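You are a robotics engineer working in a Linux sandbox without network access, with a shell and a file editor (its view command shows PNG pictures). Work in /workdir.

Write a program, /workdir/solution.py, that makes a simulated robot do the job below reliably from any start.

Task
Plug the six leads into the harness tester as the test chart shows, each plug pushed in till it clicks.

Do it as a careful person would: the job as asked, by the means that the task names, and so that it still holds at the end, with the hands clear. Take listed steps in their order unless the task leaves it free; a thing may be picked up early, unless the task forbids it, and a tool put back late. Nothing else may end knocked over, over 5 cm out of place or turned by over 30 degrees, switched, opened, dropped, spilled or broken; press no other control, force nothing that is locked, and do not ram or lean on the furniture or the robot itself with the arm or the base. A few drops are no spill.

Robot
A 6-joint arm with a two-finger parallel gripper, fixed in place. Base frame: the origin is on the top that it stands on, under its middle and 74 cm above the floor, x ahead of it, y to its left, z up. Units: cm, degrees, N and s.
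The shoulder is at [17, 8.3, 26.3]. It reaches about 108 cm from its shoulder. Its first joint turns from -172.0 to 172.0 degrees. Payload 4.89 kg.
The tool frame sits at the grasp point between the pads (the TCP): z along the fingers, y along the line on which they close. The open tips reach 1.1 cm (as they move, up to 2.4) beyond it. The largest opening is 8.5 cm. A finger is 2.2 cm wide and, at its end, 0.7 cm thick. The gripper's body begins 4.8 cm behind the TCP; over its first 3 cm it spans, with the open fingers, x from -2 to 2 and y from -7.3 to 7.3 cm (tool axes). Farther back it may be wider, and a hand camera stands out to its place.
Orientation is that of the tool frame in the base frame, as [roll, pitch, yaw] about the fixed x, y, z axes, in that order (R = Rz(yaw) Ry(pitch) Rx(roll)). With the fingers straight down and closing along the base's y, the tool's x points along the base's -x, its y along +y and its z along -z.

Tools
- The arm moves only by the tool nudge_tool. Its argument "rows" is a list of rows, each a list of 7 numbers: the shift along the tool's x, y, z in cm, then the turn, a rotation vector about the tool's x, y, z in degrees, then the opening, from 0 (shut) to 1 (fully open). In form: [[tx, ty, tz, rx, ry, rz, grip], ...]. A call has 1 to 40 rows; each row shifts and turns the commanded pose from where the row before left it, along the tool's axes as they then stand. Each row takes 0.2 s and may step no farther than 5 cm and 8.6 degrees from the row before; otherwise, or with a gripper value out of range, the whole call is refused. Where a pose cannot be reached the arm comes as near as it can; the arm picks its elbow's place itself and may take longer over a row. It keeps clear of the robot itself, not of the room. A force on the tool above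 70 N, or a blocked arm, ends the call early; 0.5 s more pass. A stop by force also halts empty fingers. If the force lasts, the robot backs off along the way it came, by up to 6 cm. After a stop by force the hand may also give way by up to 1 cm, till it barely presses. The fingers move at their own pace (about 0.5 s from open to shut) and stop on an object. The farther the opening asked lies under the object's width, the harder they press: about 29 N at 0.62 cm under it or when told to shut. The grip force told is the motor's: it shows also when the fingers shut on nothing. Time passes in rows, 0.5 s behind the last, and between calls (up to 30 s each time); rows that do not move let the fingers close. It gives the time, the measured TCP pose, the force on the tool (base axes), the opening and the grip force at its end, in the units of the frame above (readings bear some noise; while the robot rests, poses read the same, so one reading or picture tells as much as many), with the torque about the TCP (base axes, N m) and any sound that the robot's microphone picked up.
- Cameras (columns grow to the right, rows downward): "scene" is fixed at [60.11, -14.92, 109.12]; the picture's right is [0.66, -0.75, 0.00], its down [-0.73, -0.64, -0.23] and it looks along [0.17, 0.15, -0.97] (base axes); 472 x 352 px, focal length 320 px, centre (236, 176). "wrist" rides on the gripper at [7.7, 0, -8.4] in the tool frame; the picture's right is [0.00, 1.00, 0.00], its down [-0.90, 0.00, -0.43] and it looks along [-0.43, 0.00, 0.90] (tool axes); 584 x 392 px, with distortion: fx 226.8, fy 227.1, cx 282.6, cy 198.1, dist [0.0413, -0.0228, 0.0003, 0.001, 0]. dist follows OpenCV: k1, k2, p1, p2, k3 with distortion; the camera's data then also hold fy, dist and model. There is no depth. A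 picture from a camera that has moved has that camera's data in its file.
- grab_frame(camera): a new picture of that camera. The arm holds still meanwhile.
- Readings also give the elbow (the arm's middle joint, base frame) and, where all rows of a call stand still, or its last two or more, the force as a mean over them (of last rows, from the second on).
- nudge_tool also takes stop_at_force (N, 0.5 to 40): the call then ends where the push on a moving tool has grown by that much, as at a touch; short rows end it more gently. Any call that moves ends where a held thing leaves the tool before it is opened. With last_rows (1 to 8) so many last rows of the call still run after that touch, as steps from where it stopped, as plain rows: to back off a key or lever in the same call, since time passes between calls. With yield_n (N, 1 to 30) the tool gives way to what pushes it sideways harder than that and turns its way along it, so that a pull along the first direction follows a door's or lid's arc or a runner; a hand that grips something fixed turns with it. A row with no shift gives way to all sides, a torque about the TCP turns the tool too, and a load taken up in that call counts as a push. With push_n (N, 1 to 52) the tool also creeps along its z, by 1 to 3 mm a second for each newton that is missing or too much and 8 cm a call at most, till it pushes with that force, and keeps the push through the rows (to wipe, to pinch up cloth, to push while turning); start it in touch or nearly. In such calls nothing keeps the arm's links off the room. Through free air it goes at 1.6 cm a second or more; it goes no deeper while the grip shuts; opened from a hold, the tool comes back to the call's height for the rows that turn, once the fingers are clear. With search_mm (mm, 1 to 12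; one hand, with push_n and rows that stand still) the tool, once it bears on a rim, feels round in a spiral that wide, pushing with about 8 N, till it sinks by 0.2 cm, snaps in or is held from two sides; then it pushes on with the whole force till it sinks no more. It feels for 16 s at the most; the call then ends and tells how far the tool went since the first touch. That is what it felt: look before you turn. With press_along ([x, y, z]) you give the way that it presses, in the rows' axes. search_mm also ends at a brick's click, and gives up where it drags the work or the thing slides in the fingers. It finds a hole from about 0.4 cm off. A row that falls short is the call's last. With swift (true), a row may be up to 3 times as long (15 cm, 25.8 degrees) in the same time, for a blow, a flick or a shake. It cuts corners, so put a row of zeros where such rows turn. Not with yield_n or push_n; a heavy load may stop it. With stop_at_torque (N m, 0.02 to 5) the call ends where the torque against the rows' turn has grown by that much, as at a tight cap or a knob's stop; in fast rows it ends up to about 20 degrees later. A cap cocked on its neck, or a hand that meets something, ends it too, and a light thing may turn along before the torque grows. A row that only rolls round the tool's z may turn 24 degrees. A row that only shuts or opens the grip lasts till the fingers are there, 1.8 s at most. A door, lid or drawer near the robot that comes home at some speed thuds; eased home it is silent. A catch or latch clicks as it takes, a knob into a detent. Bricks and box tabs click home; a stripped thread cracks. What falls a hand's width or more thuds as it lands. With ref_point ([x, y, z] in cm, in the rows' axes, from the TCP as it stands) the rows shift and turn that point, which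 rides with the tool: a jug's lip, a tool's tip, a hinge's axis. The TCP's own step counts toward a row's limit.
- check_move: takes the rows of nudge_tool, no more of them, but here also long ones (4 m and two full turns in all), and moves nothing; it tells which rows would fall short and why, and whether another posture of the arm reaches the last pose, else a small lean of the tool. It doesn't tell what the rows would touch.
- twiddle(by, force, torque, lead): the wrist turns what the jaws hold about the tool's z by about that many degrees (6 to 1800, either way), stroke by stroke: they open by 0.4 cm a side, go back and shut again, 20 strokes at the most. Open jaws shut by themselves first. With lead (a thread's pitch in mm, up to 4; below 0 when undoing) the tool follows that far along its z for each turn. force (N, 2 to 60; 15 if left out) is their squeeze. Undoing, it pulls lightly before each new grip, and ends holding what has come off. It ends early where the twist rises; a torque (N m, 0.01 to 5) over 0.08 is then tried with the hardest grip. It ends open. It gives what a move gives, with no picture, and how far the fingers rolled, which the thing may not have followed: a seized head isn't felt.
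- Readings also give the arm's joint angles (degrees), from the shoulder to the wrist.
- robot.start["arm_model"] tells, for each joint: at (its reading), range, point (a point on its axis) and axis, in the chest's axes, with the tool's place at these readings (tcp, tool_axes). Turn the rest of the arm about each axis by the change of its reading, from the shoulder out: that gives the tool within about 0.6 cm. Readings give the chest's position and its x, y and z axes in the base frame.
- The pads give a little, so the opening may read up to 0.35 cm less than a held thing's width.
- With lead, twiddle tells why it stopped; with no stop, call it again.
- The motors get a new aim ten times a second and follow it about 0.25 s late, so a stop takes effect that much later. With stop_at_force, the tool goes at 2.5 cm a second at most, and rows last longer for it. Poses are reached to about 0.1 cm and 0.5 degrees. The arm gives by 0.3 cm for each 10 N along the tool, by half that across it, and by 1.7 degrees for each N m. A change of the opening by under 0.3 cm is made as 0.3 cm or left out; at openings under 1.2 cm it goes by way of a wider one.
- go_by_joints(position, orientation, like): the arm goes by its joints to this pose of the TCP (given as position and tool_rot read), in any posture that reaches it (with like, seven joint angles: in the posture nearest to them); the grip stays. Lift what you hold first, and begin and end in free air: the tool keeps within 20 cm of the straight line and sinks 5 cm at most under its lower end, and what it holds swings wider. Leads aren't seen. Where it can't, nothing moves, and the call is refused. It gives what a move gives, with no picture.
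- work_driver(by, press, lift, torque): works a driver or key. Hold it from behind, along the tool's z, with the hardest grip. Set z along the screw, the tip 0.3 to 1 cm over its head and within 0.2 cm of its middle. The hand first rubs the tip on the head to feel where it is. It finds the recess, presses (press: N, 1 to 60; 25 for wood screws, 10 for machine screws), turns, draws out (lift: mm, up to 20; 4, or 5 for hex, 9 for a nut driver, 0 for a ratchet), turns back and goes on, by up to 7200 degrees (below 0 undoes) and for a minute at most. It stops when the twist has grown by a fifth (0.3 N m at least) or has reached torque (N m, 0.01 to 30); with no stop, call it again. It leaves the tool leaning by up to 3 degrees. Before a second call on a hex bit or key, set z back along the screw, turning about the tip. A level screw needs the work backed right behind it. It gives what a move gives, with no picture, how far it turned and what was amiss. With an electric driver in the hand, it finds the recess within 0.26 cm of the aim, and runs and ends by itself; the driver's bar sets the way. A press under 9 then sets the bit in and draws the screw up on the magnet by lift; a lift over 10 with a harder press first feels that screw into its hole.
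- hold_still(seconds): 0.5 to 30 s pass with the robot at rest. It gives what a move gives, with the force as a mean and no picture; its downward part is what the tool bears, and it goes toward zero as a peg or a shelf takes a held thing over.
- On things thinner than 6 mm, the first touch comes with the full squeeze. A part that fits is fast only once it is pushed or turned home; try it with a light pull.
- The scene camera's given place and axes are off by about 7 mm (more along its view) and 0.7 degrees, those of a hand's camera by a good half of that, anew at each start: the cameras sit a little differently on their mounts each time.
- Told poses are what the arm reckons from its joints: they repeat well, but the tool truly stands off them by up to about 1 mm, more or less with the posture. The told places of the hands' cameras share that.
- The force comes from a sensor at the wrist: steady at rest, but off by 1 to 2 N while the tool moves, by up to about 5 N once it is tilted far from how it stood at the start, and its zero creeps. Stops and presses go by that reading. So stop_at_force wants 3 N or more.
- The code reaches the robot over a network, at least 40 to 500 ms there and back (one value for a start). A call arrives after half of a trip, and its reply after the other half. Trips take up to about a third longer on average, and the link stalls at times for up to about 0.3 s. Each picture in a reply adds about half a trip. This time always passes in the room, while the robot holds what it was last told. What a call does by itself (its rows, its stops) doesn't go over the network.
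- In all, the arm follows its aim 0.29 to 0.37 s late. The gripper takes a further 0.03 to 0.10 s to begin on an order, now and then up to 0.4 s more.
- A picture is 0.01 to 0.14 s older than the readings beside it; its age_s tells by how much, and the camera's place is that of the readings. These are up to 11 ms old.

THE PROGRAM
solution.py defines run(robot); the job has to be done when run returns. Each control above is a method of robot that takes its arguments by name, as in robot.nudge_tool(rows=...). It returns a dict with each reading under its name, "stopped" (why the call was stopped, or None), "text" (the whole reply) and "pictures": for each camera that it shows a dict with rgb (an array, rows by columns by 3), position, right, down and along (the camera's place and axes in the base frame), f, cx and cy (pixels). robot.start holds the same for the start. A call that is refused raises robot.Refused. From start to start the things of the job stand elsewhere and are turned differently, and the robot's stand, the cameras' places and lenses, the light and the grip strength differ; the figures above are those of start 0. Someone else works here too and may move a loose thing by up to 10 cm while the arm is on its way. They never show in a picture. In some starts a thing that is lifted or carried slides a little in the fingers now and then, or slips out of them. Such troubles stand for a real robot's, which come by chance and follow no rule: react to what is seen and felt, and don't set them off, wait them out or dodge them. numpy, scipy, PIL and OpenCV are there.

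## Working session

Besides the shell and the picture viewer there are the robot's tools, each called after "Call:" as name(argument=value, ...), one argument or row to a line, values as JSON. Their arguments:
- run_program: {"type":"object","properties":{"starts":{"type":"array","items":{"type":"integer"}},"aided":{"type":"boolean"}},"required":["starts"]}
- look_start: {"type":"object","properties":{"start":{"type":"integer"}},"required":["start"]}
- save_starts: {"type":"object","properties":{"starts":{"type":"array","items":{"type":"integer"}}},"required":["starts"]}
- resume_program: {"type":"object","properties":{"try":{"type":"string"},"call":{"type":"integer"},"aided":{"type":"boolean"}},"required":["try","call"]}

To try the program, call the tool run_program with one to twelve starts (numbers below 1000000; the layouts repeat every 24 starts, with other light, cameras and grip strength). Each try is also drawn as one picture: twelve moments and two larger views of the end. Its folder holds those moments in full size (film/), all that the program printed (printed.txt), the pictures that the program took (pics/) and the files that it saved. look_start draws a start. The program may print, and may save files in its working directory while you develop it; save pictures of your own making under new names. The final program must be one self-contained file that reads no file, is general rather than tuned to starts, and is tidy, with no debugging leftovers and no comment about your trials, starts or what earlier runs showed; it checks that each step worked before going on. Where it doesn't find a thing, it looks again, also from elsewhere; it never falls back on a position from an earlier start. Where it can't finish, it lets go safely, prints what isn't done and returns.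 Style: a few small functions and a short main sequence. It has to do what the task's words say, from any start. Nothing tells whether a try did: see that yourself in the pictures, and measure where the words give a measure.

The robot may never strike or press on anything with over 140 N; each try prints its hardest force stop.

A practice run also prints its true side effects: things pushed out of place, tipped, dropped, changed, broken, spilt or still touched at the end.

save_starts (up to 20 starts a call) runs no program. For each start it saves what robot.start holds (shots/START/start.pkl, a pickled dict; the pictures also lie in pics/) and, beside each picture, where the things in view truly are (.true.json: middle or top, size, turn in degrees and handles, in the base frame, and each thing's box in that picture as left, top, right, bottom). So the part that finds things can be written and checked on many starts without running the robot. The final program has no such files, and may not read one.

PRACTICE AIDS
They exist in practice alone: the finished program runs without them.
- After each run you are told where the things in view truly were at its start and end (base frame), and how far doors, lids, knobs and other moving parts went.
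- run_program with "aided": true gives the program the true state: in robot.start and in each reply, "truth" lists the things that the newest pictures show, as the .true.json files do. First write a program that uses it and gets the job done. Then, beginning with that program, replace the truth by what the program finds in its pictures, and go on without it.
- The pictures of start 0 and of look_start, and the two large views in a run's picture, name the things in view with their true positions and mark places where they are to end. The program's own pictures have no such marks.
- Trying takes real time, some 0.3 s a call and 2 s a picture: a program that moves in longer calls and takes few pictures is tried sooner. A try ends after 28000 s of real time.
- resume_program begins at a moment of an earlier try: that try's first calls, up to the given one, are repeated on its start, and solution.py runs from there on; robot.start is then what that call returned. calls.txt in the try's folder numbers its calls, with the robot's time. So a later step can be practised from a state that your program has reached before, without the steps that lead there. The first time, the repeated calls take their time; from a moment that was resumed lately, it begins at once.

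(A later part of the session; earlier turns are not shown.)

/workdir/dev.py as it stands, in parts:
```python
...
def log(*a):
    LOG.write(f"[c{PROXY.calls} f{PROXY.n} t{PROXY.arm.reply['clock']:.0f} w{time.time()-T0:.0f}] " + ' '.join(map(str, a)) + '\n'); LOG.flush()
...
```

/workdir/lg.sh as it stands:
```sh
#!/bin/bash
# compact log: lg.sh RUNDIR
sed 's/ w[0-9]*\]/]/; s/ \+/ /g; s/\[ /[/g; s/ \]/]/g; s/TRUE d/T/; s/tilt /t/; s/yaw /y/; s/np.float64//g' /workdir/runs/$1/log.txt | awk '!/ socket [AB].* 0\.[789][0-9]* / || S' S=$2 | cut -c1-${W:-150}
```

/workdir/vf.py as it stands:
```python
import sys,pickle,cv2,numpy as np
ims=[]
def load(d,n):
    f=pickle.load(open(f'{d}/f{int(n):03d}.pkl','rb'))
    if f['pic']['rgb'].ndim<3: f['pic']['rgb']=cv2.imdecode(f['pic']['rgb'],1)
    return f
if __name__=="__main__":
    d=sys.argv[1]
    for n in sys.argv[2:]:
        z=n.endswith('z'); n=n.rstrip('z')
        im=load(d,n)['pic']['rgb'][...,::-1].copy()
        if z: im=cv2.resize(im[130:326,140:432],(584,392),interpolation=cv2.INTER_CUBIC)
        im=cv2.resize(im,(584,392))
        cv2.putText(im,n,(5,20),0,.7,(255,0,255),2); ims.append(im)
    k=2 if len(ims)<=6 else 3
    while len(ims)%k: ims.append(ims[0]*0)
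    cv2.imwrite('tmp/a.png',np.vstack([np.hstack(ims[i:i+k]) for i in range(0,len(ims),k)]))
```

View /workdir/tmp/a.png

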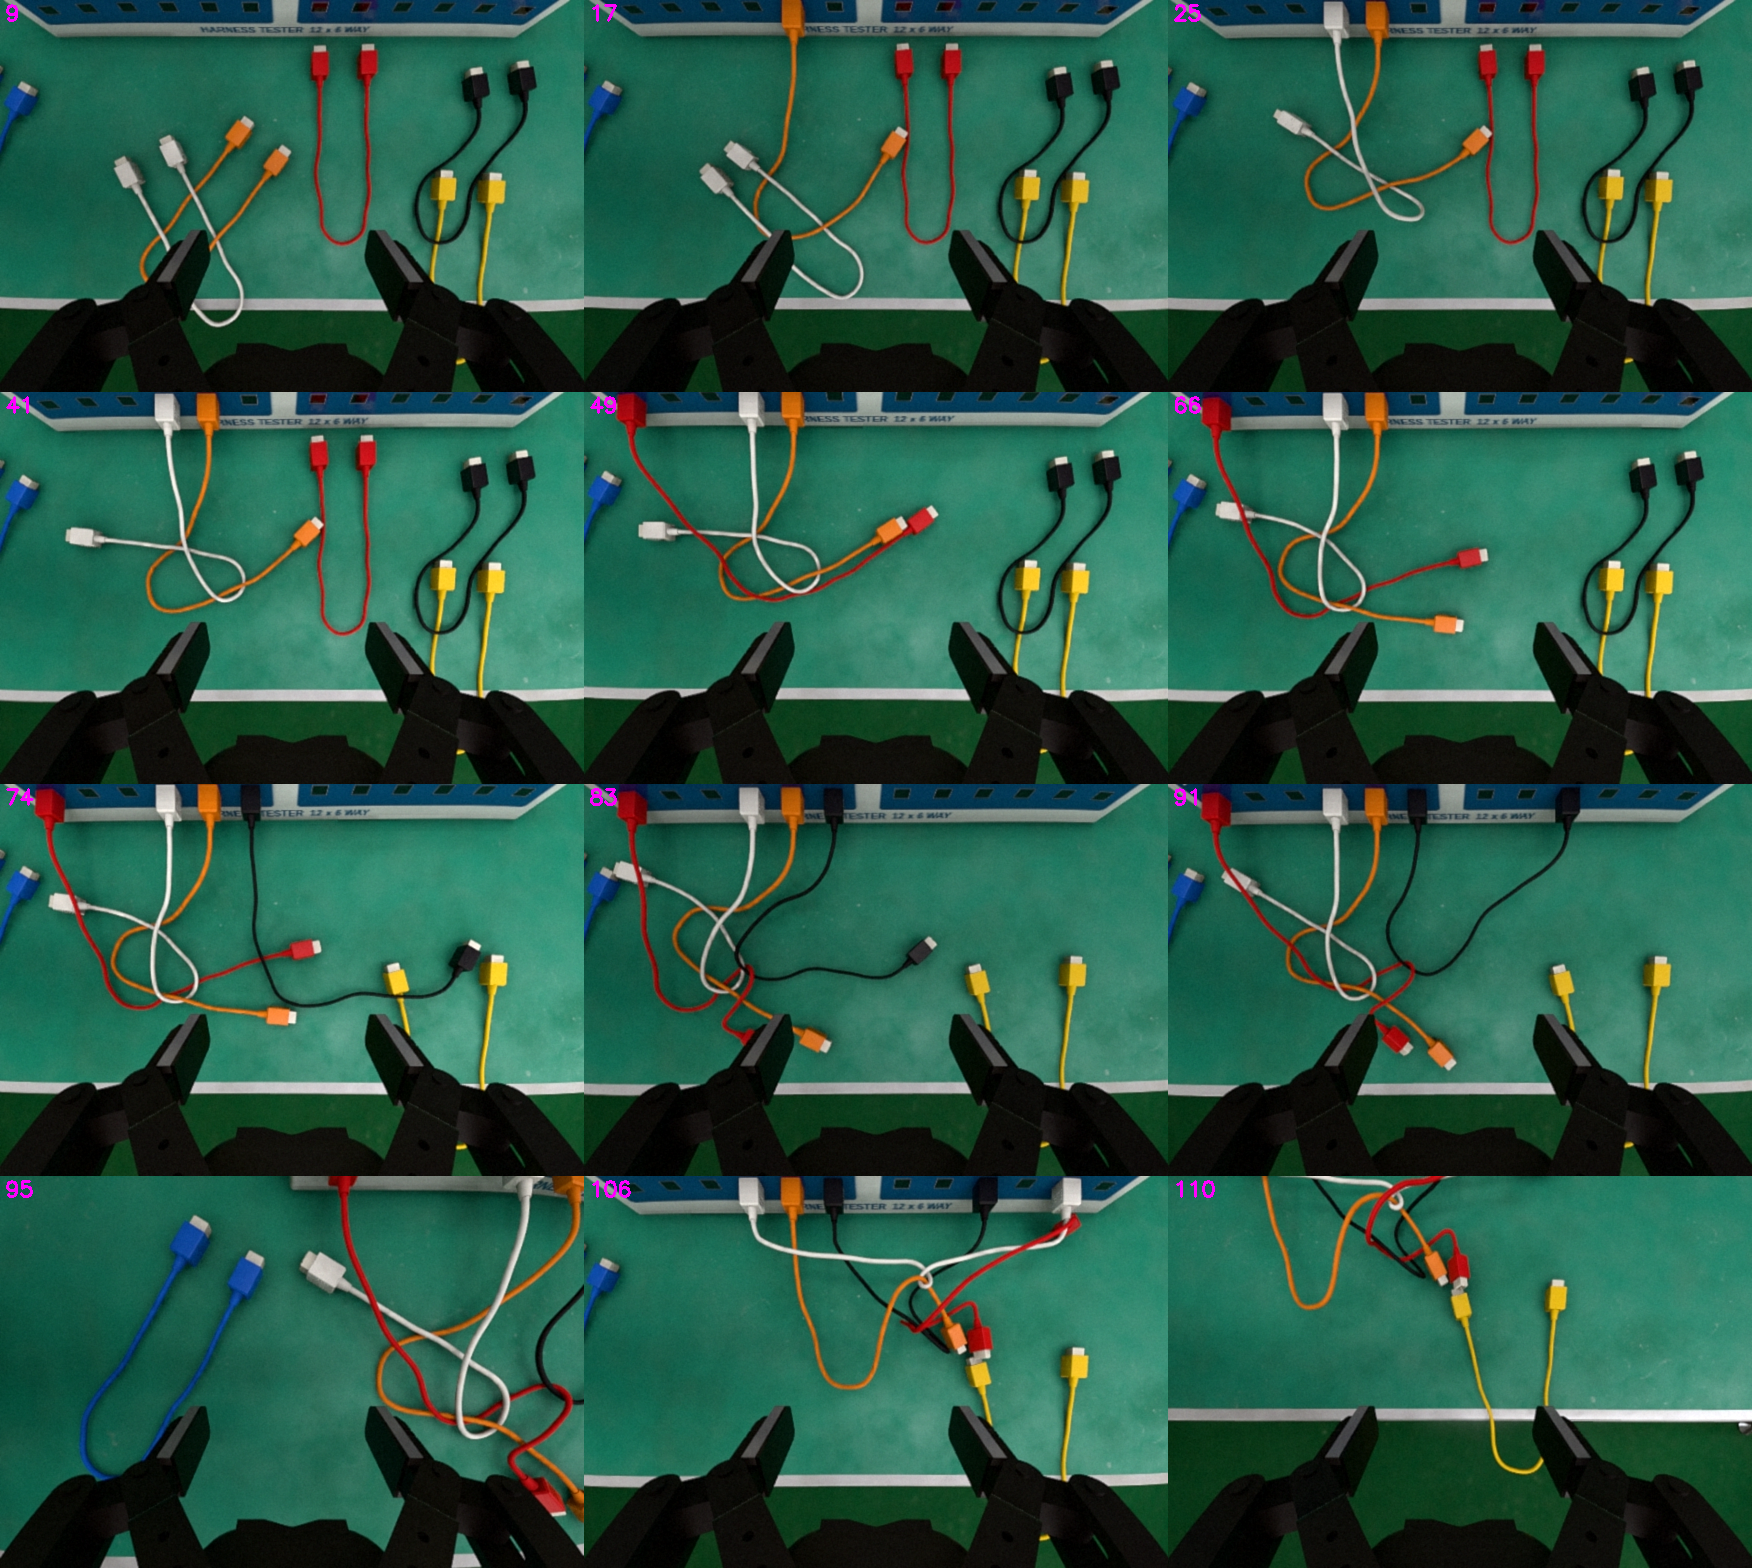

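```bash
cd /workdir && ls runs | tr '\n' ' '; for r in runs/01[2-7]* runs/020*; do echo "== $r"; grep -a -A9 'plug orange B6' $r/log.txt | grep -a 'B6\|grasp\|hold' | grep -av socket | sed 's/ w[0-9]*\]/]/; s/ \+/ /g; s/\[ /[/g; s/ \]/]/g; s/TRUE d/T/' | cut -c1-110 | head -12; done
```

```text
002_start1 004_start0 005_start0 006_start0 007_start0 008_start0 009_start0 010_start19 010_start8 011_start10 011_start15 011_start17 011_start21 011_start4 011_start9 012_start0 013_start10 013_start19 013_start8 014_start19 015_start8 016_start10 016_start8 017_start1 017_start19 017_start2 017_start3 018_start2 019_start2 020_start2 020_start3 020_start4 020_start5 021_start2 022_start2 023_start2 023_start3 023_start4 == runs/012_start0
[c128 f38 t282] plug orange B6 [-6.74 -12.07 0.8] [24.4 0. 0.] 0.84 T[-0.04 0.03 -0.] yaw 25 tilt 90 z [0.0, 1
[c132 f38 t290] grasp [9.4 -9. 15.] 0.17 2.0
[c138 f40 t318] push B6 0 0 -0.09 [-2.6, -17.2, 1.8] 2.0 True
[c150 f43 t342] grasp [74.1 -1. 7.7] 0.17 1.92
== runs/013_start10
[c232 f67 t435] plug orange B6 [-12.99 -14.07 0.8] [90. 0. 0.] 0.84 0.57 T[-0. 0.07 -0.] yaw 90 tilt 90 z [0.0
[c250 f72 t461] plug orange B6 [-13.7 -15.22 0.8] [77.5 0. 0.] 0.84 0.37 T[-0.09 0.12 -0.] yaw 77 tilt 90 z [0
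[c255 f73 t470] grasp [49.5 -9. 15.] 3.87 0.37 1.95 [-11.3 -11.] 0.75
[c260 f74 t499] push B6 0 0 -1.08 [0.4, -1.7, 1.6] 1.95 False
[c262 f74 t503] push B6 0 0.25 -1.07 [1.3, -0.5, 1.8] 1.95 False
[c264 f74 t507] push B6 0 -0.25 -1.14 [5.8, 1.6, 0.3] 1.91 False
[c366 f114 t673] plug orange B6 [24.36 -2.05 4.42] [-7.1 0. -2.5] 0.52 0.02 T[-0.16 0.17 0.38] yaw -5 tilt 85 
[c371 f115 t680] grasp [-6.7 -9. 12.4] 2.75 0.02 2.05 [-0.1 1.4] 0.07
[c393 f124 t703] plug orange B6 [15.69 -1.64 1.42] [-78.7 -0. -13.2] 0.36 None T[0.11 0.06 -0.02] yaw 67 tilt 
[c411 f129 t728] plug orange B6 [15.29 -9.38 1.2] [-88.3 -0. -0.6] 0.87 None T[-0.08 0.09 0.] yaw 90 tilt 90 z
[c429 f134 t752] plug orange B6 [12.14 -12.79 1.18] [-91.1 -0. -1.1] 0.88 0.15 T[-0.03 0.1 0.02] yaw 88 tilt 9
[c434 f135 t761] grasp [-75.9 -9. 13.9] 3.35 0.15 1.68 [-4. -2.4] 0.7
== runs/013_start19
[c131 f39 t263] plug orange B6 [-0.29 -11.2 0.8] [-7.5 0. 0.] 0.68 0.81 T[0.08 -0.05 0.] yaw -7 tilt 90 z [0.0
[c149 f44 t292] plug orange B6 [-0.23 -18.34 0.8] [0.9 0. 0.] 0.84 0.36 T[0.02 -0.12 0.] yaw 1 tilt 90 z [0.0,
[c154 f45 t300] grasp [28.9 0. 30.] 3.87 0.36 0.2 [-0.9 -0.9] -0.35
[c162 f48 t311] plug orange B6 [-2.01 -14.45 0.8] [3.8 0. 0.] 0.79 0.26 T[0. -0.11 0.] yaw 4 tilt 90 z [0.0, 1
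[c167 f49 t320] grasp [18.8 0. 42.] 3.35 0.26 1.92 [-0.9 -1.] 0.46
[c172 f50 t346] push B6 0 0 -0.24 [1.4, 0.5, -2.6] 1.92 True
[c185 f54 t365] grasp [69.6 -0. 30.] 2.75 0.1 1.92 [-1. -1.6] 0.79
== runs/013_start8
[c154 f47 t256] plug orange B6 [-2.67 -6.81 0.8] [-41.3 0. 0.] 0.85 0.14 T[-0.12 -0.06 0.] yaw -41 tilt 90 z [
[c159 f48 t264] grasp [-41.3 0. 42.] 2.75 0.14 1.88 [-1.4 -1.3] 0.78
[c164 f49 t292] push B6 0 0 0.07 [1.4, 4.4, -2.6] 1.88 True
[c177 f53 t308] grasp [55.9 0. 30.] 2.75 0.09 1.92 [-0.3 -0.3] 0.77
== runs/014_start19
== runs/015_start8
== runs/016_start10
[c220 f71 t445] plug orange B6 [-14.77 -14.12 0.8] [100.1 0. 0.] 0.86 0.42 T[-0.02 0.09 -0.] yaw 100 tilt 89 z
[c225 f71 t458] grasp [100.1 -9. 15.] 2.75 run-up 4 0.42 2.01
[c226 f72 t458] hold 2.01 slid -0.0 0.71 T[-0.08 -0.05 0.02] yaw 101 tilt 89 z [0.0, 1.6]
[c229 f73 t482] hold 2.01 slid 0.0 0.74 T[-0.09 0.11 0.01] yaw 2 tilt 90 z [4.9, 6.5]
[c231 f73 t489] push B6 0 0 (0, 0, 0) [0.03 0.77 -0.08] 2.01 ['snap'] True
[c245 f77 t513] grasp [179.7 0. 32.] 2.75 run-up 0 0.13 1.88
[c246 f78 t513] hold 1.88 slid -0.01 0.81 T[0.04 0.14 0.] yaw -180 tilt 90 z [0.0, 1.6]
[c248 f79 t527] hold 1.91 slid -0.15 0.8 T[0. -0.04 0.01] yaw 1 tilt 90 z [5.0, 6.6]
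== runs/016_start8
[c92 f31 t161] plug orange B6 [-1.47 -5.04 0.8] [-25.4 0. 0.] 0.85 0.43 T[-0.11 -0.07 0.] yaw -25 tilt 90 z [0
[c96 f31 t168] grasp [-11.4 0. 42.] 3.31 run-up 0 0.43 0.41
[c113 f38 t191] plug orange B6 [-0.74 -2.63 0.8] [-19.8 0. 0.] 0.84 0.33 T[-0.12 -0.08 0.] yaw -20 tilt 90 z [
[c117 f38 t198] grasp [-5.8 0. 32.] 3.31 run-up 0 0.33 1.92
[c118 f39 t198] hold 1.92 slid 0.0 0.7 T[-0.03 0.03 0.07] yaw -6 tilt 91 z [0.0, 1.7]
[c121 f40 t219] hold 1.92 slid 0.1 0.77 T[0.08 0.05 0.04] yaw -1 tilt 92 z [5.0, 6.7]
[c123 f40 t225] push B6 0 0 (0, 0, 0) [-0.11 0.85 -0.04] 1.88 ['snap'] True
[c154 f49 t278] grasp [63.5 0. 32.] 3.31 run-up 0 0.64 1.88
== runs/017_start1
[c74 f26 t135] plug orange B6 [2.34 -2.67 0.8] [1.1 0. 0.] 0.86 0.71 T[-0.1 -0.04 -0.] yaw 1 tilt 90 z [0.0, 1
[c96 f33 t177] plug orange B6 [8.03 -10.21 0.8] [-20.2 0. 0.] 0.82 0.43 T[-0.18 -0.11 0.2] yaw -20 tilt 89 z [
[c100 f33 t185] grasp [-20.2 -9. 10.] 2.75 run-up 0 0.43 2.29
[c117 f40 t205] plug orange B6 [8.15 -10.26 0.8] [-21.7 0. 0.] 0.81 0.39 T[-0.11 -0.05 0.3] yaw -21 tilt 89 z 
[c121 f40 t213] grasp [-21.7 -9. 10.] 2.75 run-up 0 0.39 2.32
[c122 f41 t213] hold 2.32 slid -0.24 0.66 T[-0.12 -0.07 0.28] yaw -22 tilt 89 z [-0.1, 2.2]
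[c147 f51 t250] plug orange B6 [5.35 -10.27 0.8] [-13.2 0. 0.] 0.81 0.44 T[-0.11 -0.04 0.3] yaw -12 tilt 89 z 
[c151 f51 t258] grasp [-13.2 -9. 15.] 2.75 run-up 0 0.44 2.32
[c152 f52 t258] hold 2.32 slid -0.21 0.69 T[-0.04 -0.1 0.27] yaw -12 tilt 90 z [-0.1, 2.2]
[c179 f61 t302] grasp [-12.5 0. 32.] 2.75 run-up 0 0.07 1.87
[c192 f66 t332] plug orange B6 [7.12 -11.96 0.8] [-27.6 0. 0.] 0.81 0.42 T[-0.18 -0.06 0.2] yaw -27 tilt 90 z 
[c197 f66 t342] grasp [-27.6 -9. 10.] 2.75 run-up 2 0.42 2.23
== runs/017_start19
[c133 f44 t272] plug orange B6 [-0.44 -11.75 0.8] [-2.9 0. 0.] 0.7 0.48 T[0.04 -0.11 0.] yaw -3 tilt 90 z [0.0
[c137 f44 t281] grasp [-2.9 0. 42.] 2.75 run-up 0 0.48 1.92
[c138 f45 t281] hold 1.92 slid 0.13 0.57 T[-0.05 0.01 0.01] yaw -2 tilt 90 z [0.0, 1.6]
[c158 f52 t321] plug orange B6 [4.45 -11.9 0.8] [-8.6 0. 0.] 0.84 0.14 T[0.05 -0.07 0.] yaw -9 tilt 90 z [0.0,
[c162 f52 t329] grasp [-8.6 0. 22.] 2.75 run-up 0 0.14 1.89
[c163 f53 t329] hold 1.89 slid -0.03 0.77 T[-0.03 -0.07 0.01] yaw -9 tilt 90 z [0.0, 1.6]
[c166 f54 t347] hold 1.89 slid 0.05 0.77 T[-0.04 -0.02 -0.04] yaw -0 tilt 90 z [5.1, 6.8]
[c168 f54 t354] push B6 (0, 0, 0) [0.01 0.83 -0.06] 1.89 ['snap'] True
[c197 f62 t412] grasp [96. 0. 32.] 2.75 run-up 0 0.16 1.92
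== runs/017_start2
[c75 f26 t155] plug orange B6 [-2.78 -14.2 0.8] [-27.8 0. 0.] 0.85 0.79 T[-0.1 -0.07 0.] yaw -28 tilt 90 z [0.
[c98 f34 t196] plug orange B6 [-4.6 -18.42 0.8] [-27.3 0. 0.] 0.84 0.49 T[-0.07 -0.15 0.1] yaw -27 tilt 88 z [
[c103 f34 t208] grasp [-27.3 -9. 10.] 2.75 run-up 2 0.49 2.0
[c104 f35 t208] hold 2.0 slid -0.02 0.69 T[-0.03 -0.05 -0.08] yaw -27 tilt 89 z [0.0, 1.7]
[c107 f36 t229] hold 2.0 slid 0.01 0.68 T[-0.02 -0.03 -0.02] yaw 0 tilt 88 z [4.8, 6.6]
[c109 f36 t236] push B6 (0, 0, 0) [-0. 0.16 -0.02] 1.96 [] True
[c111 f36 t241] push B6 (0, 0, 0) [-0.04 0.01 0.18] 1.92 [] True
[c113 f36 t246] push B6 (0, 0, 0) [-0.03 0.08 -0.07] 1.92 [] True
[c115 f36 t252] push B6 (0, 0, 0) [0.32 0.04 -0.21] 1.92 [] True
[c117 f36 t257] push B6 (0, 0, 0) [-0.2 0.03 0.07] 1.92 [] True
[c119 f36 t263] push B6 (0, 0, 0) [-0.01 0.04 0.47] 1.92 [] True
[c141 f43 t313] plug orange B6 [1.13 -18.62 0.8] [-42.5 0. 0.] 0.82 0.53 T[-0.1 -0.15 0.2] yaw -42 tilt 89 z [
== runs/017_start3
[c116 f39 t226] plug orange B6 [0.17 -3.73 0.8] [-13.5 0. 0.] 0.86 None T[-0.01 0.01 0.] yaw -13 tilt 90 z [0.
[c134 f44 t259] plug orange B6 [-0.89 -8.83 0.8] [-18.3 0. 0.] 0.82 0.45 T[-0.05 -0.09 0.] yaw -18 tilt 88 z [
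[c138 f44 t267] grasp [-18.3 -9. 15.] 2.75 run-up 0 0.45 1.91
[c155 f51 t288] plug orange B6 [-0.83 -8.66 0.8] [-17.4 0. 0.] 0.86 0.49 T[-0.02 -0.06 0.] yaw -17 tilt 89 z [
[c159 f51 t296] grasp [-17.4 -9. 15.] 2.75 run-up 0 0.49 1.88
[c160 f52 t296] hold 1.88 slid 0.23 0.69 T[0.11 0.21 -0.21] yaw -20 tilt 92 z [-0.1, 1.8]
[c179 f59 t327] plug orange B6 [-4.03 -8.66 0.8] [16.2 0. 0.] 0.79 0.56 T[-0.01 -0.06 0.1] yaw 15 tilt 85 z [-
[c183 f59 t335] grasp [16.2 -9. 15.] 2.75 run-up 0 0.56 1.95
[c184 f60 t335] hold 1.95 slid 0.34 0.76 T[-0.13 0.34 0.12] yaw 18 tilt 88 z [0.0, 1.7]
[c187 f61 t356] hold 1.95 slid 0.06 0.73 T[-0.06 0.05 0.06] yaw 2 tilt 89 z [5.2, 6.9]
[c189 f61 t363] push B6 (0, 0, 0) [0.09 0.8 -0.07] 1.95 ['snap'] True
[c201 f64 t382] grasp [14. 0. 32.] 3.31 run-up 0 0.38 1.91
== runs/020_start2
[c134 f48 t284] plug orange B6 [-2.76 -14.21 0.8] [-27.6 0. 0.] 0.86 1.09 T[-0.1 -0.06 0.] yaw -28 tilt 90 z [
[c169 f62 t354] plug orange B6 [-6.26 -10.1 1.44] [-43.2 0. -20.4] 0.72 1.19 T[-0.21 0.22 -0.24] yaw -39 tilt 
[c174 f62 t369] grasp [-43.2 0. 11.6] 2.75 run-up 4 1.19 1.92
[c175 f63 t369] hold 1.92 slid -0.61 0.49 T[-0.56 -0.64 -0.34] yaw -46 tilt 71 z [-0.3, 2.7]
[c210 f79 t426] plug orange B6 [-6.85 -13.12 0.8] [-54.6 0. 0.] 0.64 0.61 T[-0.01 -0.06 0.] yaw -54 tilt 90 z 
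[c214 f79 t436] grasp [-54.6 0. 32.] 2.75 run-up 0 0.61 1.92
[c215 f80 t436] hold 1.92 slid -0.01 0.51 T[-0.08 -0.05 -0.13] yaw -53 tilt 90 z [0.0, 1.7]
[c219 f81 t461] hold 1.92 slid 0.06 0.54 T[0.01 -0.02 -0.08] yaw -3 tilt 90 z [5.0, 6.6]
[c221 f81 t469] push B6 (0, 0, 0) [0.07 1.08 0.09] 1.92 ['snap'] True
[c1447 f494 t2960] plug orange B6 [14.32 -6.77 0.8] [-62.1 0. 0.] 0.74 0.82 T[-0.09 -0.08 0.] yaw -61 tilt 90 
[c1451 f494 t2970] grasp [-48.1 0. 32.] 3.31 run-up 0 0.82 2.0
[c1464 f499 t2990] plug orange B6 [14.26 -6.49 0.8] [-61.4 0. 0.] 0.75 None T[-0.13 -0.06 0.] yaw -61 tilt 90 
== runs/020_start3
[c75 f26 t138] plug orange B6 [0.17 -3.68 0.8] [-13.6 0. 0.] 0.85 0.41 T[-0. -0.03 0.] yaw -13 tilt 90 z [0.0,
[c79 f26 t146] grasp [-13.6 0. 32.] 2.75 run-up 0 0.41 1.88
[c80 f27 t146] hold 1.88 slid 0.06 0.78 T[0.05 0.08 -0.06] yaw -13 tilt 90 z [0.0, 1.6]
[c82 f28 t160] hold 1.88 slid -0.01 0.78 T[0.02 -0.06 0.01] yaw -5 tilt 90 z [4.9, 6.6]
[c84 f28 t167] push B6 (0, 0, 0) [-0.05 0.4 -0.01] 1.88 [] True
[c85 f28 t171] push B6 (0, 0, 6) [-0.01 0.37 0.05] 1.91 [] True
[c86 f28 t175] push B6 (0, 0, -6) [-0.01 0.32 0.01] 1.91 [] True
[c87 f28 t179] push B6 (-4.5, 0, 0) [-0. 0.36 0.02] 1.91 [] True
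[c88 f28 t182] push B6 (0, -6, 0) [0.05 0.35 -0.04] 1.95 [] True
[c90 f28 t187] push B6 (0, 0, 0) [-0. -0.08 -0.29] 1.95 [] True
== runs/020_start4
[c73 f26 t134] plug orange B6 [-11.32 -9.66 0.8] [-27.6 0. 0.] 0.85 0.58 T[0.1 -0.03 0.] yaw -28 tilt 90 z [0.
[c77 f26 t142] grasp [-13.6 0. 32.] 3.31 run-up 0 0.58 1.91
[c78 f27 t142] hold 1.91 slid 0.14 0.78 T[0.06 0.23 -0.01] yaw -15 tilt 92 z [0.0, 1.7]
[c81 f28 t162] hold 1.91 slid 0.03 0.77 T[0.04 0.09 -0.01] yaw -5 tilt 92 z [5.0, 6.9]
[c83 f28 t169] push B6 (0, 0, 0) [0.08 0.42 -0.11] 1.89 [] True
[c84 f28 t173] push B6 (0, 0, 6) [0.17 1.04 0.12] 1.96 ['snap'] False
[c98 f32 t196] grasp [38.4 0. 42.] 2.75 run-up 0 0.49 1.91
[c99 f33 t196] hold 1.91 slid 0.06 0.76 T[-0.03 0.09 -0.14] yaw 37 tilt 90 z [0.0, 1.6]
[c101 f34 t205] hold 1.91 slid -0.05 0.74 T[0.05 0. -0.19] yaw -1 tilt 90 z [4.8, 6.5]
[c857 f286 t1667] plug orange B6 [24.33 -2.02 4.] [-7.1 -0. 6.8] 0.41 None T[0.04 0.27 0.3] yaw -5 tilt 97 z [
[c885 f300 t1708] plug orange B6 [24.34 -2.06 3.95] [-7.7 -0. 6.5] 0.41 None T[0.03 0.31 0.35] yaw -5 tilt 97 
[c913 f314 t1751] plug orange B6 [24.34 -2.03 3.99] [-7.4 -0. 6.6] 0.41 None T[0.03 0.28 0.31] yaw -5 tilt 97 
== runs/020_start5
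[c101 f34 t187] plug orange B6 [-4.09 -4.73 0.8] [13.5 0. 0.] 0.82 1.09 T[0.18 -0.01 -0.] yaw 13 tilt 90 z [0.
[c126 f43 t223] plug orange B6 [-4.31 -4.73 0.8] [15.5 0. 0.] 0.76 1.13 T[0.21 -0.01 -0.] yaw 14 tilt 90 z [0.
[c131 f43 t233] grasp [29.5 0. 32.] 3.31 run-up 0 1.13 1.95
[c132 f44 t233] hold 1.95 slid 0.13 0.57 T[0.03 0.17 -0.36] yaw 21 tilt 89 z [0.0, 1.7]
[c151 f51 t266] plug orange B6 [-6.47 -5.05 0.8] [8.9 0. 0.] 0.77 1.96 T[0.17 0.01 -0.] yaw 9 tilt 91 z [0.0, 
[c168 f56 t295] plug orange B6 [-6.35 -6.99 0.8] [9.9 0. 0.] 0.73 1.2 T[0.25 -0.06 -0.] yaw 10 tilt 91 z [0.0,
[c173 f56 t306] grasp [9.9 0. 32.] 2.75 run-up 4 1.2 1.92
[c174 f57 t306] hold 1.92 slid -0.05 0.76 T[0.02 -0.09 -0.01] yaw 10 tilt 91 z [0.0, 1.7]
[c177 f58 t324] hold 1.89 slid -0.02 0.76 T[0.02 -0.03 -0.01] yaw -4 tilt 91 z [5.0, 6.7]
[c179 f58 t331] push B6 (0, 0, 0) [0.11 0.38 -0.13] 1.92 [] True
[c180 f58 t334] push B6 (0, 0, 6) [0.15 0.44 -0.07] 1.92 [] True
[c181 f58 t338] push B6 (-4.5, 0, 0) [0.15 0.5 -0.07] 1.92 [] True
```

```bash
cd /workdir && sed -n 1,110p old/p5_handle_v3.py | grep -n -A14 'def plug_grasp\|def ways_to_hold\|def holds\|def plan_grasp\|def roll' | head -90; cat tmp/t1.py | head -30; cat main_x.py | head -40
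```

```text
40:def plug_grasp(plug, roll=0, tilt=20, skew=0, front=0.85, lift=0.2, run_up=0.0):
41-    """Fingers on both sides of a plug, their front edge so far before its middle and their tips so high."""
42-    plug = replace(plug, angles=plug.angles + [skew, 0, 0])
43-    axes = hand_axes((0, roll, tilt))
44-    opening = round(2.75 + 0.04 * abs(skew), 2)
45-    tips = corners(((-PAD_HALF, PAD_HALF), (-opening / 2 - 0.5, opening / 2 + 0.5), (TIP, TIP))) @ axes.T
46-    place = np.array([0, front - tips[:, 1].max(), lift - LYING_Z - tips[:, 2].min()])
47-    place[0] = -(place @ axes[:, 1]) / axes[0, 1]
48-    return Grasp(plug.points(place), hand_angles(plug.axes @ axes), opening, plug, run_up)
49-
50-
51-def leanings(bench, plug, socket):
52-    """The (roll, tilt) of the grasps that reach a socket with a plug. For a far socket the hand leans outward."""
53-    deep = socket_place(socket) + [0, SEATED_Y + 0.8, 0] + NOSE_TIP
54-    for roll in (0, -9, 9):
--
75:def plan_grasp(bench, plug, sights, socket):
76-    """The best grasp in which a loose plug can go into its socket, or None."""
77-    options = []
78-    for (roll, tilt), skew, (front, lift), run_up in itertools.product(
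79-            leanings(bench, plug, socket), (0, -14, 14), ((0.85, 0.2), (0.85, 0.5), (0.3, 0.2), (0.3, 0.5)), (0, 2, 4, 6)):
80-        if run_up and (tilt > 22 or skew or front < 0.5):
81-            continue
82-        grasp = plug_grasp(plug, roll, tilt, skew, front, lift, run_up)
83-        inner = 1.25 + 0.02 * abs(skew)
84-        grasp.cost = (0.003 * abs(tilt - (10 if run_up else 24)) + (0.018 + 0.002 * abs(roll)) * abs(skew)
85-                      + 0.1 * (0.85 - front) + 0.15 * (lift - 0.2) + bench.chance.uniform(0, 0.03)
86-                      + grasp.finger_clutter(sights, inner, grasp.way_in()[2][0]) @ [3, 5])
87-        if run_up:
88-            grasp.cost += 0.15 + 0.02 * run_up + grasp.finger_clutter(sights, inner, grasp.place) @ [0.4, 1.5]
89-        options.append(grasp)
import sys,pickle
sys.path.insert(0,'/workdir')
exec(''.join(open(f'/workdir/{p}.py').read() for p in 'p1_base p2_tester p3_see p4_bench p5_handle'.split()))
from vf import load
np.set_printoptions(suppress=True,linewidth=200)
log=lambda *a: print(*a)
truth_near=lambda *a:''
class R: pass
def setup(run,start):
    r=R(); r.start=pickle.load(open(f'/workdir/shots/{start%24}/start.pkl','rb'))
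    arm=Arm(r); arm.tester,arm.mount,arm.white,arm.hand=pickle.load(open(f'/workdir/runs/{run}/calib.pkl','rb'))
    return arm,Bench(arm)
def sight(bench,run,n):
    f=load('/workdir/runs/'+run,n); a=bench.arm; bench.seated=set(f['seated'])
    return Sight(View.of(f['pic'],a.tester,a.mount),a.white,a.hand,bench.seated)
def run(robot):
    arm, bench = resume(robot, '017_start2', 2, ['A1', 'B2'], 8.5)
    mouth = socket_place('B6')
    plug = Plug('orange', np.array([6.55, -12.5, 0.8]), np.array([-9.7, 0, 0]))
    grasp = plug_grasp(plug, 42)
    take(bench, grasp)
    arm.move(raised(grasp.pose, 7), grasp.carrying(mouth + [-3, -8, 3], (-7, 0, 0)), grasp.carrying(mouth + [0, -3, 1], (-7, 0, 0)), step=1.0)
    seat = Plug('orange', mouth + [0, SEATED_Y, 0], np.zeros(3))
    def T():
        arm.look(); return truth_near(bench, seat)[5:45]
    for lean, f, x, lean2 in [((-6.2, 0, 0), 20, 0, (-4.2, -2.1, 0)), ((-4.2, -2.1, 0), 18, 0.1, (-4.2, -2.1, 0)), ((-5.2, -1, 0), 20, -0.1, (0, -6.5, 0)), ((-6.2, 0, 0), 20, 0.1, (-6.2, 0, 0))]:
        arm.sounds.clear()
        for z in (-0.05, -0.25, 0.15, -0.1, -0.4):
            arm.move(grasp.carrying(mouth + [x, -0.6, z], lean), step=0.5, force=25)
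            arm.move(grasp.carrying(mouth + [x, 2.3, z], lean), step=0.15, force=f)
            n = grasp.carried(*arm.pose()).points(NOSE_TIP) - mouth
            if n[1] > 0.3: break
            print('   miss', n.round(2))
        print(lean, n.round(2), arm.sounds, '', T())
        arm.grip(2.4)
        print('  open', arm.sounds, T())
        pusher = plug_grasp(seat, 42, front=-1.2, lift=-0.67)
        arm.move(pusher.carrying(mouth + [0, n[1] - 0.6, 0], lean2), step=0.5, force=8)
        arm.grip(1.2)
        print('  behind', arm.sounds, T())
        arm.move(pusher.carrying(mouth + [0, 2.0, 0], lean2), step=0.15, force=20)
        print('  pushed', (pusher.carried(*arm.pose()).points(NOSE_TIP) - mouth).round(2), arm.sounds, '', T())
        arm.shift([0, -0.8, 0], step=0.5, force=20)
        arm.grip(2.8)
        arm.move(grasp.carrying(mouth + [0, 0.83, 0], (-4.2, -2.1, 0)), step=0.5, force=8)
        arm.grip(0)
        arm.shift([0, -2, 0], step=0.5, force=35)
        grasp = check_hold(bench, grasp)
```

```bash
cd /workdir && cat runs/022_start2/printed.txt runs/021_start2/printed.txt runs/019_start2/printed.txt | cut -c1-170; sed -n '1,3p;195,203p' runs/023_start3/calls.txt | cut -c1-150
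```

```text
(-6.2, 0, 0) [-0.05  0.57 -0.11] []  d[-0.29 -0.42 -0.05] yaw -6 tilt 91 z [3
  open [] d[-0.29 -0.52 -0.15] yaw -5 tilt 92 z [3
  behind [] d[-0.29 -0.52 -0.15] yaw -5 tilt 92 z [3
  pushed [-0.03  0.35  0.02] []  d[-0.29 -0.52 -0.05] yaw -6 tilt 91 z [3
   miss [ 0.15  0.04 -0.04]
   miss [ 0.11 -0.03 -0.29]
(-4.2, -2.1, 0) [-0.05  0.61  0.02] []  d[-0.19 -0.32 -0.05] yaw -4 tilt 90 z [3
  open [] d[-0.19 -0.32 -0.05] yaw -4 tilt 90 z [3
  behind [] d[-0.19 -0.32 -0.05] yaw -4 tilt 90 z [3
  pushed [ 0.04  0.71 -0.03] ['snap']  d[-0.19 -0.12 -0.05] yaw -3 tilt 90 z [3
(-5.2, -1, 0) [-0.02  0.61 -0.02] []  d[-0.19 -0.22 -0.05] yaw -4 tilt 90 z [3
  open [] d[-0.19 -0.22 -0.05] yaw -4 tilt 90 z [3
  behind [] d[-0.19 -0.32 -0.05] yaw -2 tilt 90 z [3
  pushed [ 0.    0.78 -0.  ] ['snap']  d[-0.09 -0.02 -0.05] yaw -2 tilt 90 z [3
(-6.2, 0, 0) [-0.03  0.35  0.05] []  d[-0.29 -0.52 -0.05] yaw -5 tilt 90 z [3
  open [] d[-0.29 -0.52 -0.05] yaw -5 tilt 91 z [3
  behind [] d[-0.29 -0.52 -0.05] yaw -5 tilt 91 z [3
  pushed [-0.04  0.5  -0.  ] ['snap']  d[-0.19 -0.12 -0.05] yaw -4 tilt 90 z [3
(-6.2, 0, 0) [-0.05  0.1  -0.25] [] [ 1.4 -1.8 -1. ] T[0.13 0.17 0.17] w1.88 [] d[-0.29 -1.02 -0.25] yaw -6 tilt 87 z [3
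  open [] d[-2.09 -0.92 -3.85] yaw -33 tilt 90 z [
  behind [] d[-2.09 -0.92 -3.85] yaw -33 tilt 90 z [
  pushed [0.03 2.02 0.02] [] [ 1.  0. -1.] T[0.15 0.09 0.11] w1.2 [] d[-2.09 -0.92 -3.85] yaw -33 tilt 90 z [
Traceback (most recent call last):
  File "solution.py", line 1256, in run
    grasp = check_hold(bench, grasp)
  File "solution.py", line 1009, in check_hold
    raise Trouble(f"the {plug.colour} plug is not in its place between the fingers")
<run_path>.Trouble: the orange plug is not in its place between the fingers
1.92
(-6, 0, 0) [np.True_, np.True_, np.False_, np.False_]
(-5.5, 0, 0) [np.True_, np.False_, np.False_, np.False_]
(-5, -1, 0) [np.True_, np.True_, np.False_, np.False_]
(-4, -2, 0) [np.True_, np.True_, np.False_, np.False_]
(-3, -3, 0) [np.True_, np.True_, np.False_, np.False_]
(-2, -4, 0) [np.True_, np.True_, np.False_, np.False_]
(-6.2, 0, 0) (-0.05,-0.09)[-6.  -0.2  0. ]->0.47[] (0.04,0.19)[-6.3 -0.1  0.5]->-0.05[] (0.03,-0.26)[-6.1 -0.1  0.5]->0.50[] TRUE d[-0.01 -0.1   0.11] yaw -6 tilt 88 z [3
(-5.2, -1, 0) (-0.06,-0.17)[-5.3 -0.4  0.1]->0.66[] (0.03,0.14)[-5.2 -1.3  0.3]->-0.02[] (-0.05,-0.27)[-5.2 -1.   0.2]->0.88['snap'] TRUE d[ 0.01 -0.17  0.1 ] yaw -4 tilt
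(-4.2, -2, 0) (-0.08,-0.02)[-4.1 -2.   0.7]->0.72[] (-0.02,0.14)[-3.9 -2.   0.5]->0.02[] (-0.07,-0.24)[-4.3 -1.8  0.5]->0.91['snap'] TRUE d[-0.01 -0.21  0.11] yaw -3 tilt
(-3.2, -3, 0) (-0.10,-0.23)[-3.3 -2.8  0.3]->0.94['snap'] (0.06,0.36)[-3.2 -3.3  0.8]->0.06[] (-0.03,-0.20)[-3.2 -2.8  0.3]->0.56[] TRUE d[-0.02 -0.15  0.12] yaw -3 tilt 
(-2.2, -4, 0) (-0.08,-0.20)[-2.2 -3.7  1.1]->0.51[] (-0.06,-0.12)[-2.  -3.8  0. ]->0.54[] (-0.06,0.04)[-2.4 -4.1  1.4]->0.43[] TRUE d[ 0.03 -0.22  0.06] yaw -1 tilt 87 z 
1 6.4 s nudge_tool
2 6.5 s grab_frame
3 7.0 s check_move
195 396.3 s nudge_tool
196 396.4 s grab_frame
197 412.6 s nudge_tool
198 416.4 s nudge_tool
199 416.5 s grab_frame
200 418.7 s nudge_tool
201 422.9 s nudge_tool
202 424.2 s nudge_tool
203 427.9 s nudge_tool
```

```bash
cd /workdir && for r in runs/016* runs/017* runs/020*; do echo "== $r"; python - $r <<'E'
import sys,re
seen=set(); out=[]; cur=None
for l in open(sys.argv[1]+'/log.txt'):
    m=re.search(r' t(\d+) w\d+\] plug (\w+) ([AB]\d) \[(.*?)\] \[(.*?)\] (\S+) (\S+)(.*)',l)
    if m and m[3] not in seen:
        seen.add(m[3]); p=[float(x) for x in m[4].split()]; a=[float(x) for x in m[5].split()]
        z=re.search(r'tilt (\d+) z \[(.*), (.*)\]',m[8])
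        out.append(f"{m[2][:3]}{m[3]}({p[0]:.0f},{p[1]:.0f},{a[0]:.0f}) c{m[7]}"+(f" top{z[3]}" if z and float(z[3])>1.75 else ''))
    if 'pop' in l and 'heard' in l and out: out[-1]+=' POP'
    if ('TROUBLE' in l or '] pull ' in l and 'stopped' not in l) and out: out[-1]+='!' if 'TROUBLE' in l else '~'
    if 'SEATED' in l: out.append(l.split('] ')[0].split()[2]+l.split(']',1)[1].strip())
print(' | '.join(o[:60] for o in out))
E
done
```

```text
== runs/016_start10
redA1(2,-3,-27) c0.34 | redB2(4,-8,-58) c0.09 | blaA6(12,-11,4) c0.06 | blaB3(17,-10,-50) c0.05 | yelA3(28,-10,-21) c0.1 | yelB4(10,-20,-77) c0.14 | whiB5(-18,-12,-12) c0.97~ | whiA4(-8,-24,101) c0.49 | oraB6(-15,-14,100) c0.42 | oraA5(1,-29,180) c0.13 | bluB1(-28,-5,-4) c0.07 | bluA2(-19,-15,68) c0.03 POP POP POP POP POP POP POP POP POP  | t1027SEATED 10 ['B5', 'B6']
== runs/016_start8
redA1(6,-7,4) c0.13 | redB2(8,-9,-57) c1.04~ | oraB6(-1,-5,-25) c0.43! | oraA5(-14,-12,88) c0.67~ | yelA3(29,-17,11) c0.18 | yelB4(10,-22,-95) c0.1 | whiB5(-14,-16,18) c0.21 | whiA4(-5,-21,90) c0.08 | bluB1(-33,5,17) cNone~ | bluA2(-21,-16,74) c0.05 | blaA6(14,-14,-97) c0.21 | blaB3(8,-18,-92) c0.06 top5.5 POP POP POP POP POP POP POP PO | t1155SEATED 12 []
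== runs/017_start1
redA1(3,-10,6) c0.5 | redB2(6,-13,-53) c0.08 | oraB6(2,-3,1) c0.71~!!! | oraA5(-2,-2,-12) c0.07!!~ | blaA6(3,-5,-34) c0.44 top1.9 | blaB3(13,-16,-80) c0.03 top5.4 | yelA3(18,-15,-3) c0.04 | yelB4(10,-20,-86) c0.03 | whiB5(-16,-14,14) c0.99~ | whiA4(-5,-19,83) c0.05 | bluB1(-32,-2,26) c0.31 | bluA2(-18,-16,72) c0.04 | t948SEATED 12 []
== runs/017_start19
redA1(4,-3,8) c0.13 | redB2(2,-14,-64) c0.73 top2.0~ | blaA6(15,-6,-7) c0.04 | blaB3(15,-12,-54) c0.03 | oraB6(-0,-12,-3) c0.48! | oraA5(-6,-12,24) c0.75~ | bluB1(-28,-16,-18) c0.59 | bluA2(-27,-20,92) c0.33 | yelA3(30,-9,20) c0.15 | yelB4(10,-20,-72) c0.25 | whiB5(-24,-3,5) cNone~ | whiA4(-5,-20,85) c0.04 | t849SEATED 12 []
== runs/017_start2
redA1(4,-4,1) c0.1 | redB2(3,-12,-53) c0.1 top1.8 | oraB6(-3,-14,-28) c0.79~!!! | oraA5(-7,-11,54) c0.64 POP!~!!!~ | yelA3(19,-18,-4) c0.35 | yelB4(18,-19,-86) c0.06 | blaA6(12,-15,-67) c0.78 top2.1~ | blaB3(12,-19,-90) c0.24 top1.9 | whiB5(-10,-17,82) c0.86~ | whiA4(-9,-19,110) c0.06 top1.9!!~! | bluB1(-32,-8,-32) c0.46 | bluA2(-21,-15,73) c0.05 POP!!!!!!!!!!!! | t2936SEATED 11 ['red in A1']
== runs/017_start3
redA1(1,-10,-7) c0.38 | redB2(0,-14,-64) c0.37 | blaA6(19,-7,-4) c0.02 | blaB3(17,-13,-59) c0.03 | oraB6(0,-4,-14) cNone~ POP!! | oraA5(2,-9,28) c0.38 top1.9 | yelA3(26,-14,-9) c0.28 | yelB4(9,-22,-82) c0.53! | whiB5(-15,-15,-16) c0.18 | whiA4(-6,-19,64) c0.38! | bluB1(-34,1,-7) c0.11! | bluA2(-21,-17,77) c0.05 POP~ POP POP!! | t1236SEATED 12 []
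== runs/020_start2
redA1(4,-4,1) c0.12 | redB2(3,-12,-54) c0.1 top1.9 | blaA6(22,-6,8) c0.27 | blaB3(21,-17,-31) c0.13 top1.9 | oraB6(-3,-14,-28) c1.09~! POP POP | oraA5(6,-7,49) c2.58 top3.5!~!~!~ | yelA3(17,-19,4) c0.39 | yelB4(11,-21,-87) c0.25 | whiB5(5,-10,20) c1.51 top2.5!!! POP! POP POP!!!!~!!! POP POP | whiA4(7,-8,83) c1.69 top2.0~~~~~~!!!~ | bluB1(-32,-8,-32) c0.45 | bluA2(-22,-15,73) c0.05!~! | t6513SEATED 10 ['red in B2', 'black in A6']
== runs/020_start3
redA1(1,-10,-7) c0.4 | redB2(0,-14,-64) c0.41 | oraB6(0,-4,-14) c0.41 | oraA5(-10,-3,50) c0.35 top1.8! | blaA6(19,-7,-4) c0.9! | blaB3(24,-7,-55) c0.17 POP POP | yelA3(26,-14,-9) c0.27 | yelB4(11,-21,-89) c0.12 | whiB5(-15,-15,-16) c0.2 | whiA4(-6,-18,75) c0.12 | bluB1(-34,1,-7) c0.11! | bluA2(-22,-17,78) c0.04!!!!!!!!!!!!!!!!!!!!!!!!!!!!!!!!!!!!! | t3498SEATED 10 ['orange in B6', 'black in A6']
== runs/020_start4
blaA6(12,-4,-28) c0.07 | blaB3(17,-7,-36) c0.26 | oraB6(-11,-10,-28) c0.58 | oraA5(-1,-14,38) c0.49 | bluB1(-29,-6,-31) c0.45!!~ | bluA2(-23,-19,83) c0.35 top2.1 | redA1(5,-13,38) c1.14~!!! | redB2(7,-11,46) c0.33~ POP POP!!!~~ | yelA3(29,-2,-19) c0.36!!~ | yelB4(13,-16,-62) c0.09 | whiB5(-14,-17,-27) c0.35 | whiA4(-6,-19,79) c0.01!!!! | t3210SEATED 11 ['orange in B6']
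== runs/020_start5
redA1(0,-14,18) c0.45! | redB2(-1,-17,-69) c0.15 | oraB6(-4,-5,14) c1.09~!!~! | oraA5(-10,-6,77) c0.35 top2.8!~ | blaA6(16,-9,51) c0.29 | blaB3(13,-13,-40) c0.14 | whiB5(-14,-5,-8) c0.06 | whiA4(-11,-7,44) c0.13 top1.9 | bluB1(-28,-11,-35) c0.26 | bluA2(-21,-15,74) c0.05 | yelA3(26,-13,-7) c0.29 | yelB4(10,-20,-89) c0.04 | t1058SEATED 12 []
```

```bash
cd /workdir && for r in 017_start2 017_start3 020_start2 020_start3 020_start4; do echo "== $r"; W=135 ./lg.sh $r 1 | grep -av '] socket\|{' | grep -a -m1 -B5 -A1 'pop'; done
```

```text
== 017_start2
[c230 f62 t538] hold 1.92 slid 0.01 0.71 T[-0.03 0.06 0.08] y53 t90 z [0.0, 1.7]
[c231 f62 t544] p[-7.11 -14.71 9.81] a[19.6 -0.4 10.6] F[0.7 1.8 -1.1] T[0.22 0.03 0.03] w1.92 [] stopped in row 15: the force on the t
[c231 f62 t544] failed the orange lead was caught or dropped on the way
[c231 f62 t544] lay down [4.5 -13. 0.8] [34. 0. 0.] 0
[c232 f62 t548] lay down [1. -13.5 0.8] [44. 0. 0.] 0
[c233 f62 t548] ['heard: pop']
[c234 f62 t554] TROUBLE the orange lead was caught or dropped on the way
== 017_start3
[c102 f33 t205] push B3 (0, 0, 0) [-0.06 0.85 -0.06] 1.91 ['snap'] True
[c116 f39 t226] plug orange B6 [0.17 -3.73 0.8] [-13.5 0. 0.] 0.86 None T[-0.01 0.01 0.] y-13 t90 z [0.0, 1.6]
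[c120 f41 t231] pull orange 0.7 0.25 [-0.7 -7.5 2.7] [-14. 0. 25.] lift 4.0 to [-2.8 -15.9 0.8] [-14. 0. 0.]
[c124 f41 t240] pinch 0.36
[c125 f41 t246] pull stopped p[-2.08 -13.43 6.78] a[-13.6 0.1 24.9] F[0.5 0.7 -0.3] T[0.01 0.09 0.06] w0.36 []
[c129 f41 t253] ['heard: pop']
[c134 f44 t259] plug orange B6 [-0.89 -8.83 0.8] [-18.3 0. 0.] 0.82 0.45 T[-0.05 -0.09 0.] y-18 t88 z [0.0, 1.7]
== 020_start2
[c176 f63 t374] failed the orange plug slipped from the fingers
[c176 f63 t374] TROUBLE the orange plug slipped from the fingers
[c210 f79 t426] plug orange B6 [-6.85 -13.12 0.8] [-54.6 0. 0.] 0.64 0.61 T[-0.01 -0.06 0.] y-54 t90 z [0.0, 1.6]
[c214 f79 t436] grasp [-54.6 0. 32.] 2.75 run-up 0 0.61 1.92
[c215 f80 t436] hold 1.92 slid -0.01 0.51 T[-0.08 -0.05 -0.13] y-53 t90 z [0.0, 1.7]
[c216 f80 t436] ['heard: pop']
[c216 f80 t442] caught p[-5.17 -14.33 9.91] a[-48.9 0.1 31.7] F[0.2 -0.1 -0.2] T[0.01 0.04 0.01] w1.92 ['heard: pop']
== 020_start3
[c214 f72 t396] hold 1.88 slid 0.03 0.8 
[c216 f72 t402] push A6 (0, 0, 0) [-0.07 0.78 -0.] 1.88 ['snap'] True
[c224 f75 t412] plug black B3 [23.81 -7.04 0.8] [-55. 0. 0.] 0.65 0.17 
[c228 f75 t421] grasp [-55. 0. 22.] 2.75 run-up 0 0.17 1.91
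[c229 f76 t421] hold 1.91 slid 0.01 0.61 
[c230 f76 t421] ['heard: pop']
[c230 f76 t431] caught p[11.66 -7.03 8.34] a[-0.3 -0.1 22.1] F[0.6 0.5 -0.4] T[-0.01 0.09 0.06] w1.91 ['heard: pop']
== 020_start4
[c476 f155 t934] pull red 0.53 0.22 [1.2 -10.3 2.5] [9. 0. 5.] lift 0.7 to [3.4 -7.3 0.8] [-5. 0. 0.]
[c480 f155 t941] pinch 0.37
[c493 f160 t959] plug red A1 [1.33 -5.67 0.8] [8.4 0. 0.] 0.56 1.16 T[0.14 0. 0.] y9 t90 z [0.0, 1.6]
[c497 f160 t968] grasp [8.4 0. 50.] 2.75 run-up 0 1.16 1.89
[c498 f161 t968] hold 1.89 slid 0.11 0.49 T[-0.06 0.11 -0.06] y9 t90 z [0.0, 1.6]
[c499 f161 t968] ['heard: pop']
[c499 f161 t971] caught p[1.62 -7.85 7.34] a[8.2 -0.2 50.1] F[-1.2 0.8 0.4] T[-0.2 -0.06 -0.01] w1.89 ['heard: pop']
```

```bash
cd /workdir && cat > vg.py <<'E'
import sys,cv2,numpy as np
from vf import load
ims=[]
for a in sys.argv[1:]:
    r,ns=a.split(':')
    for n in ns.split(','):
        z=n.endswith('z'); im=load('runs/'+r,n.rstrip('z'))['pic']['rgb'][...,::-1].copy()
        if z: im=cv2.resize(im[130:326,140:432],(584,392),interpolation=cv2.INTER_CUBIC)
        im=cv2.resize(im,(584,392))[:330]; cv2.putText(im,r+':'+n,(5,20),0,.6,(255,0,255),2); ims.append(im)
k=2 if len(ims)<=4 else 3
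while len(ims)%k: ims.append(ims[0]*0)
cv2.imwrite('tmp/a.png',np.vstack([np.hstack(ims[i:i+k]) for i in range(0,len(ims),k)]))
E
python vg.py 020_start2:79,80,83 020_start3:74,76,77 020_start4:159,161,163 017_start2:60,62,65
```

```text
(no output)
```

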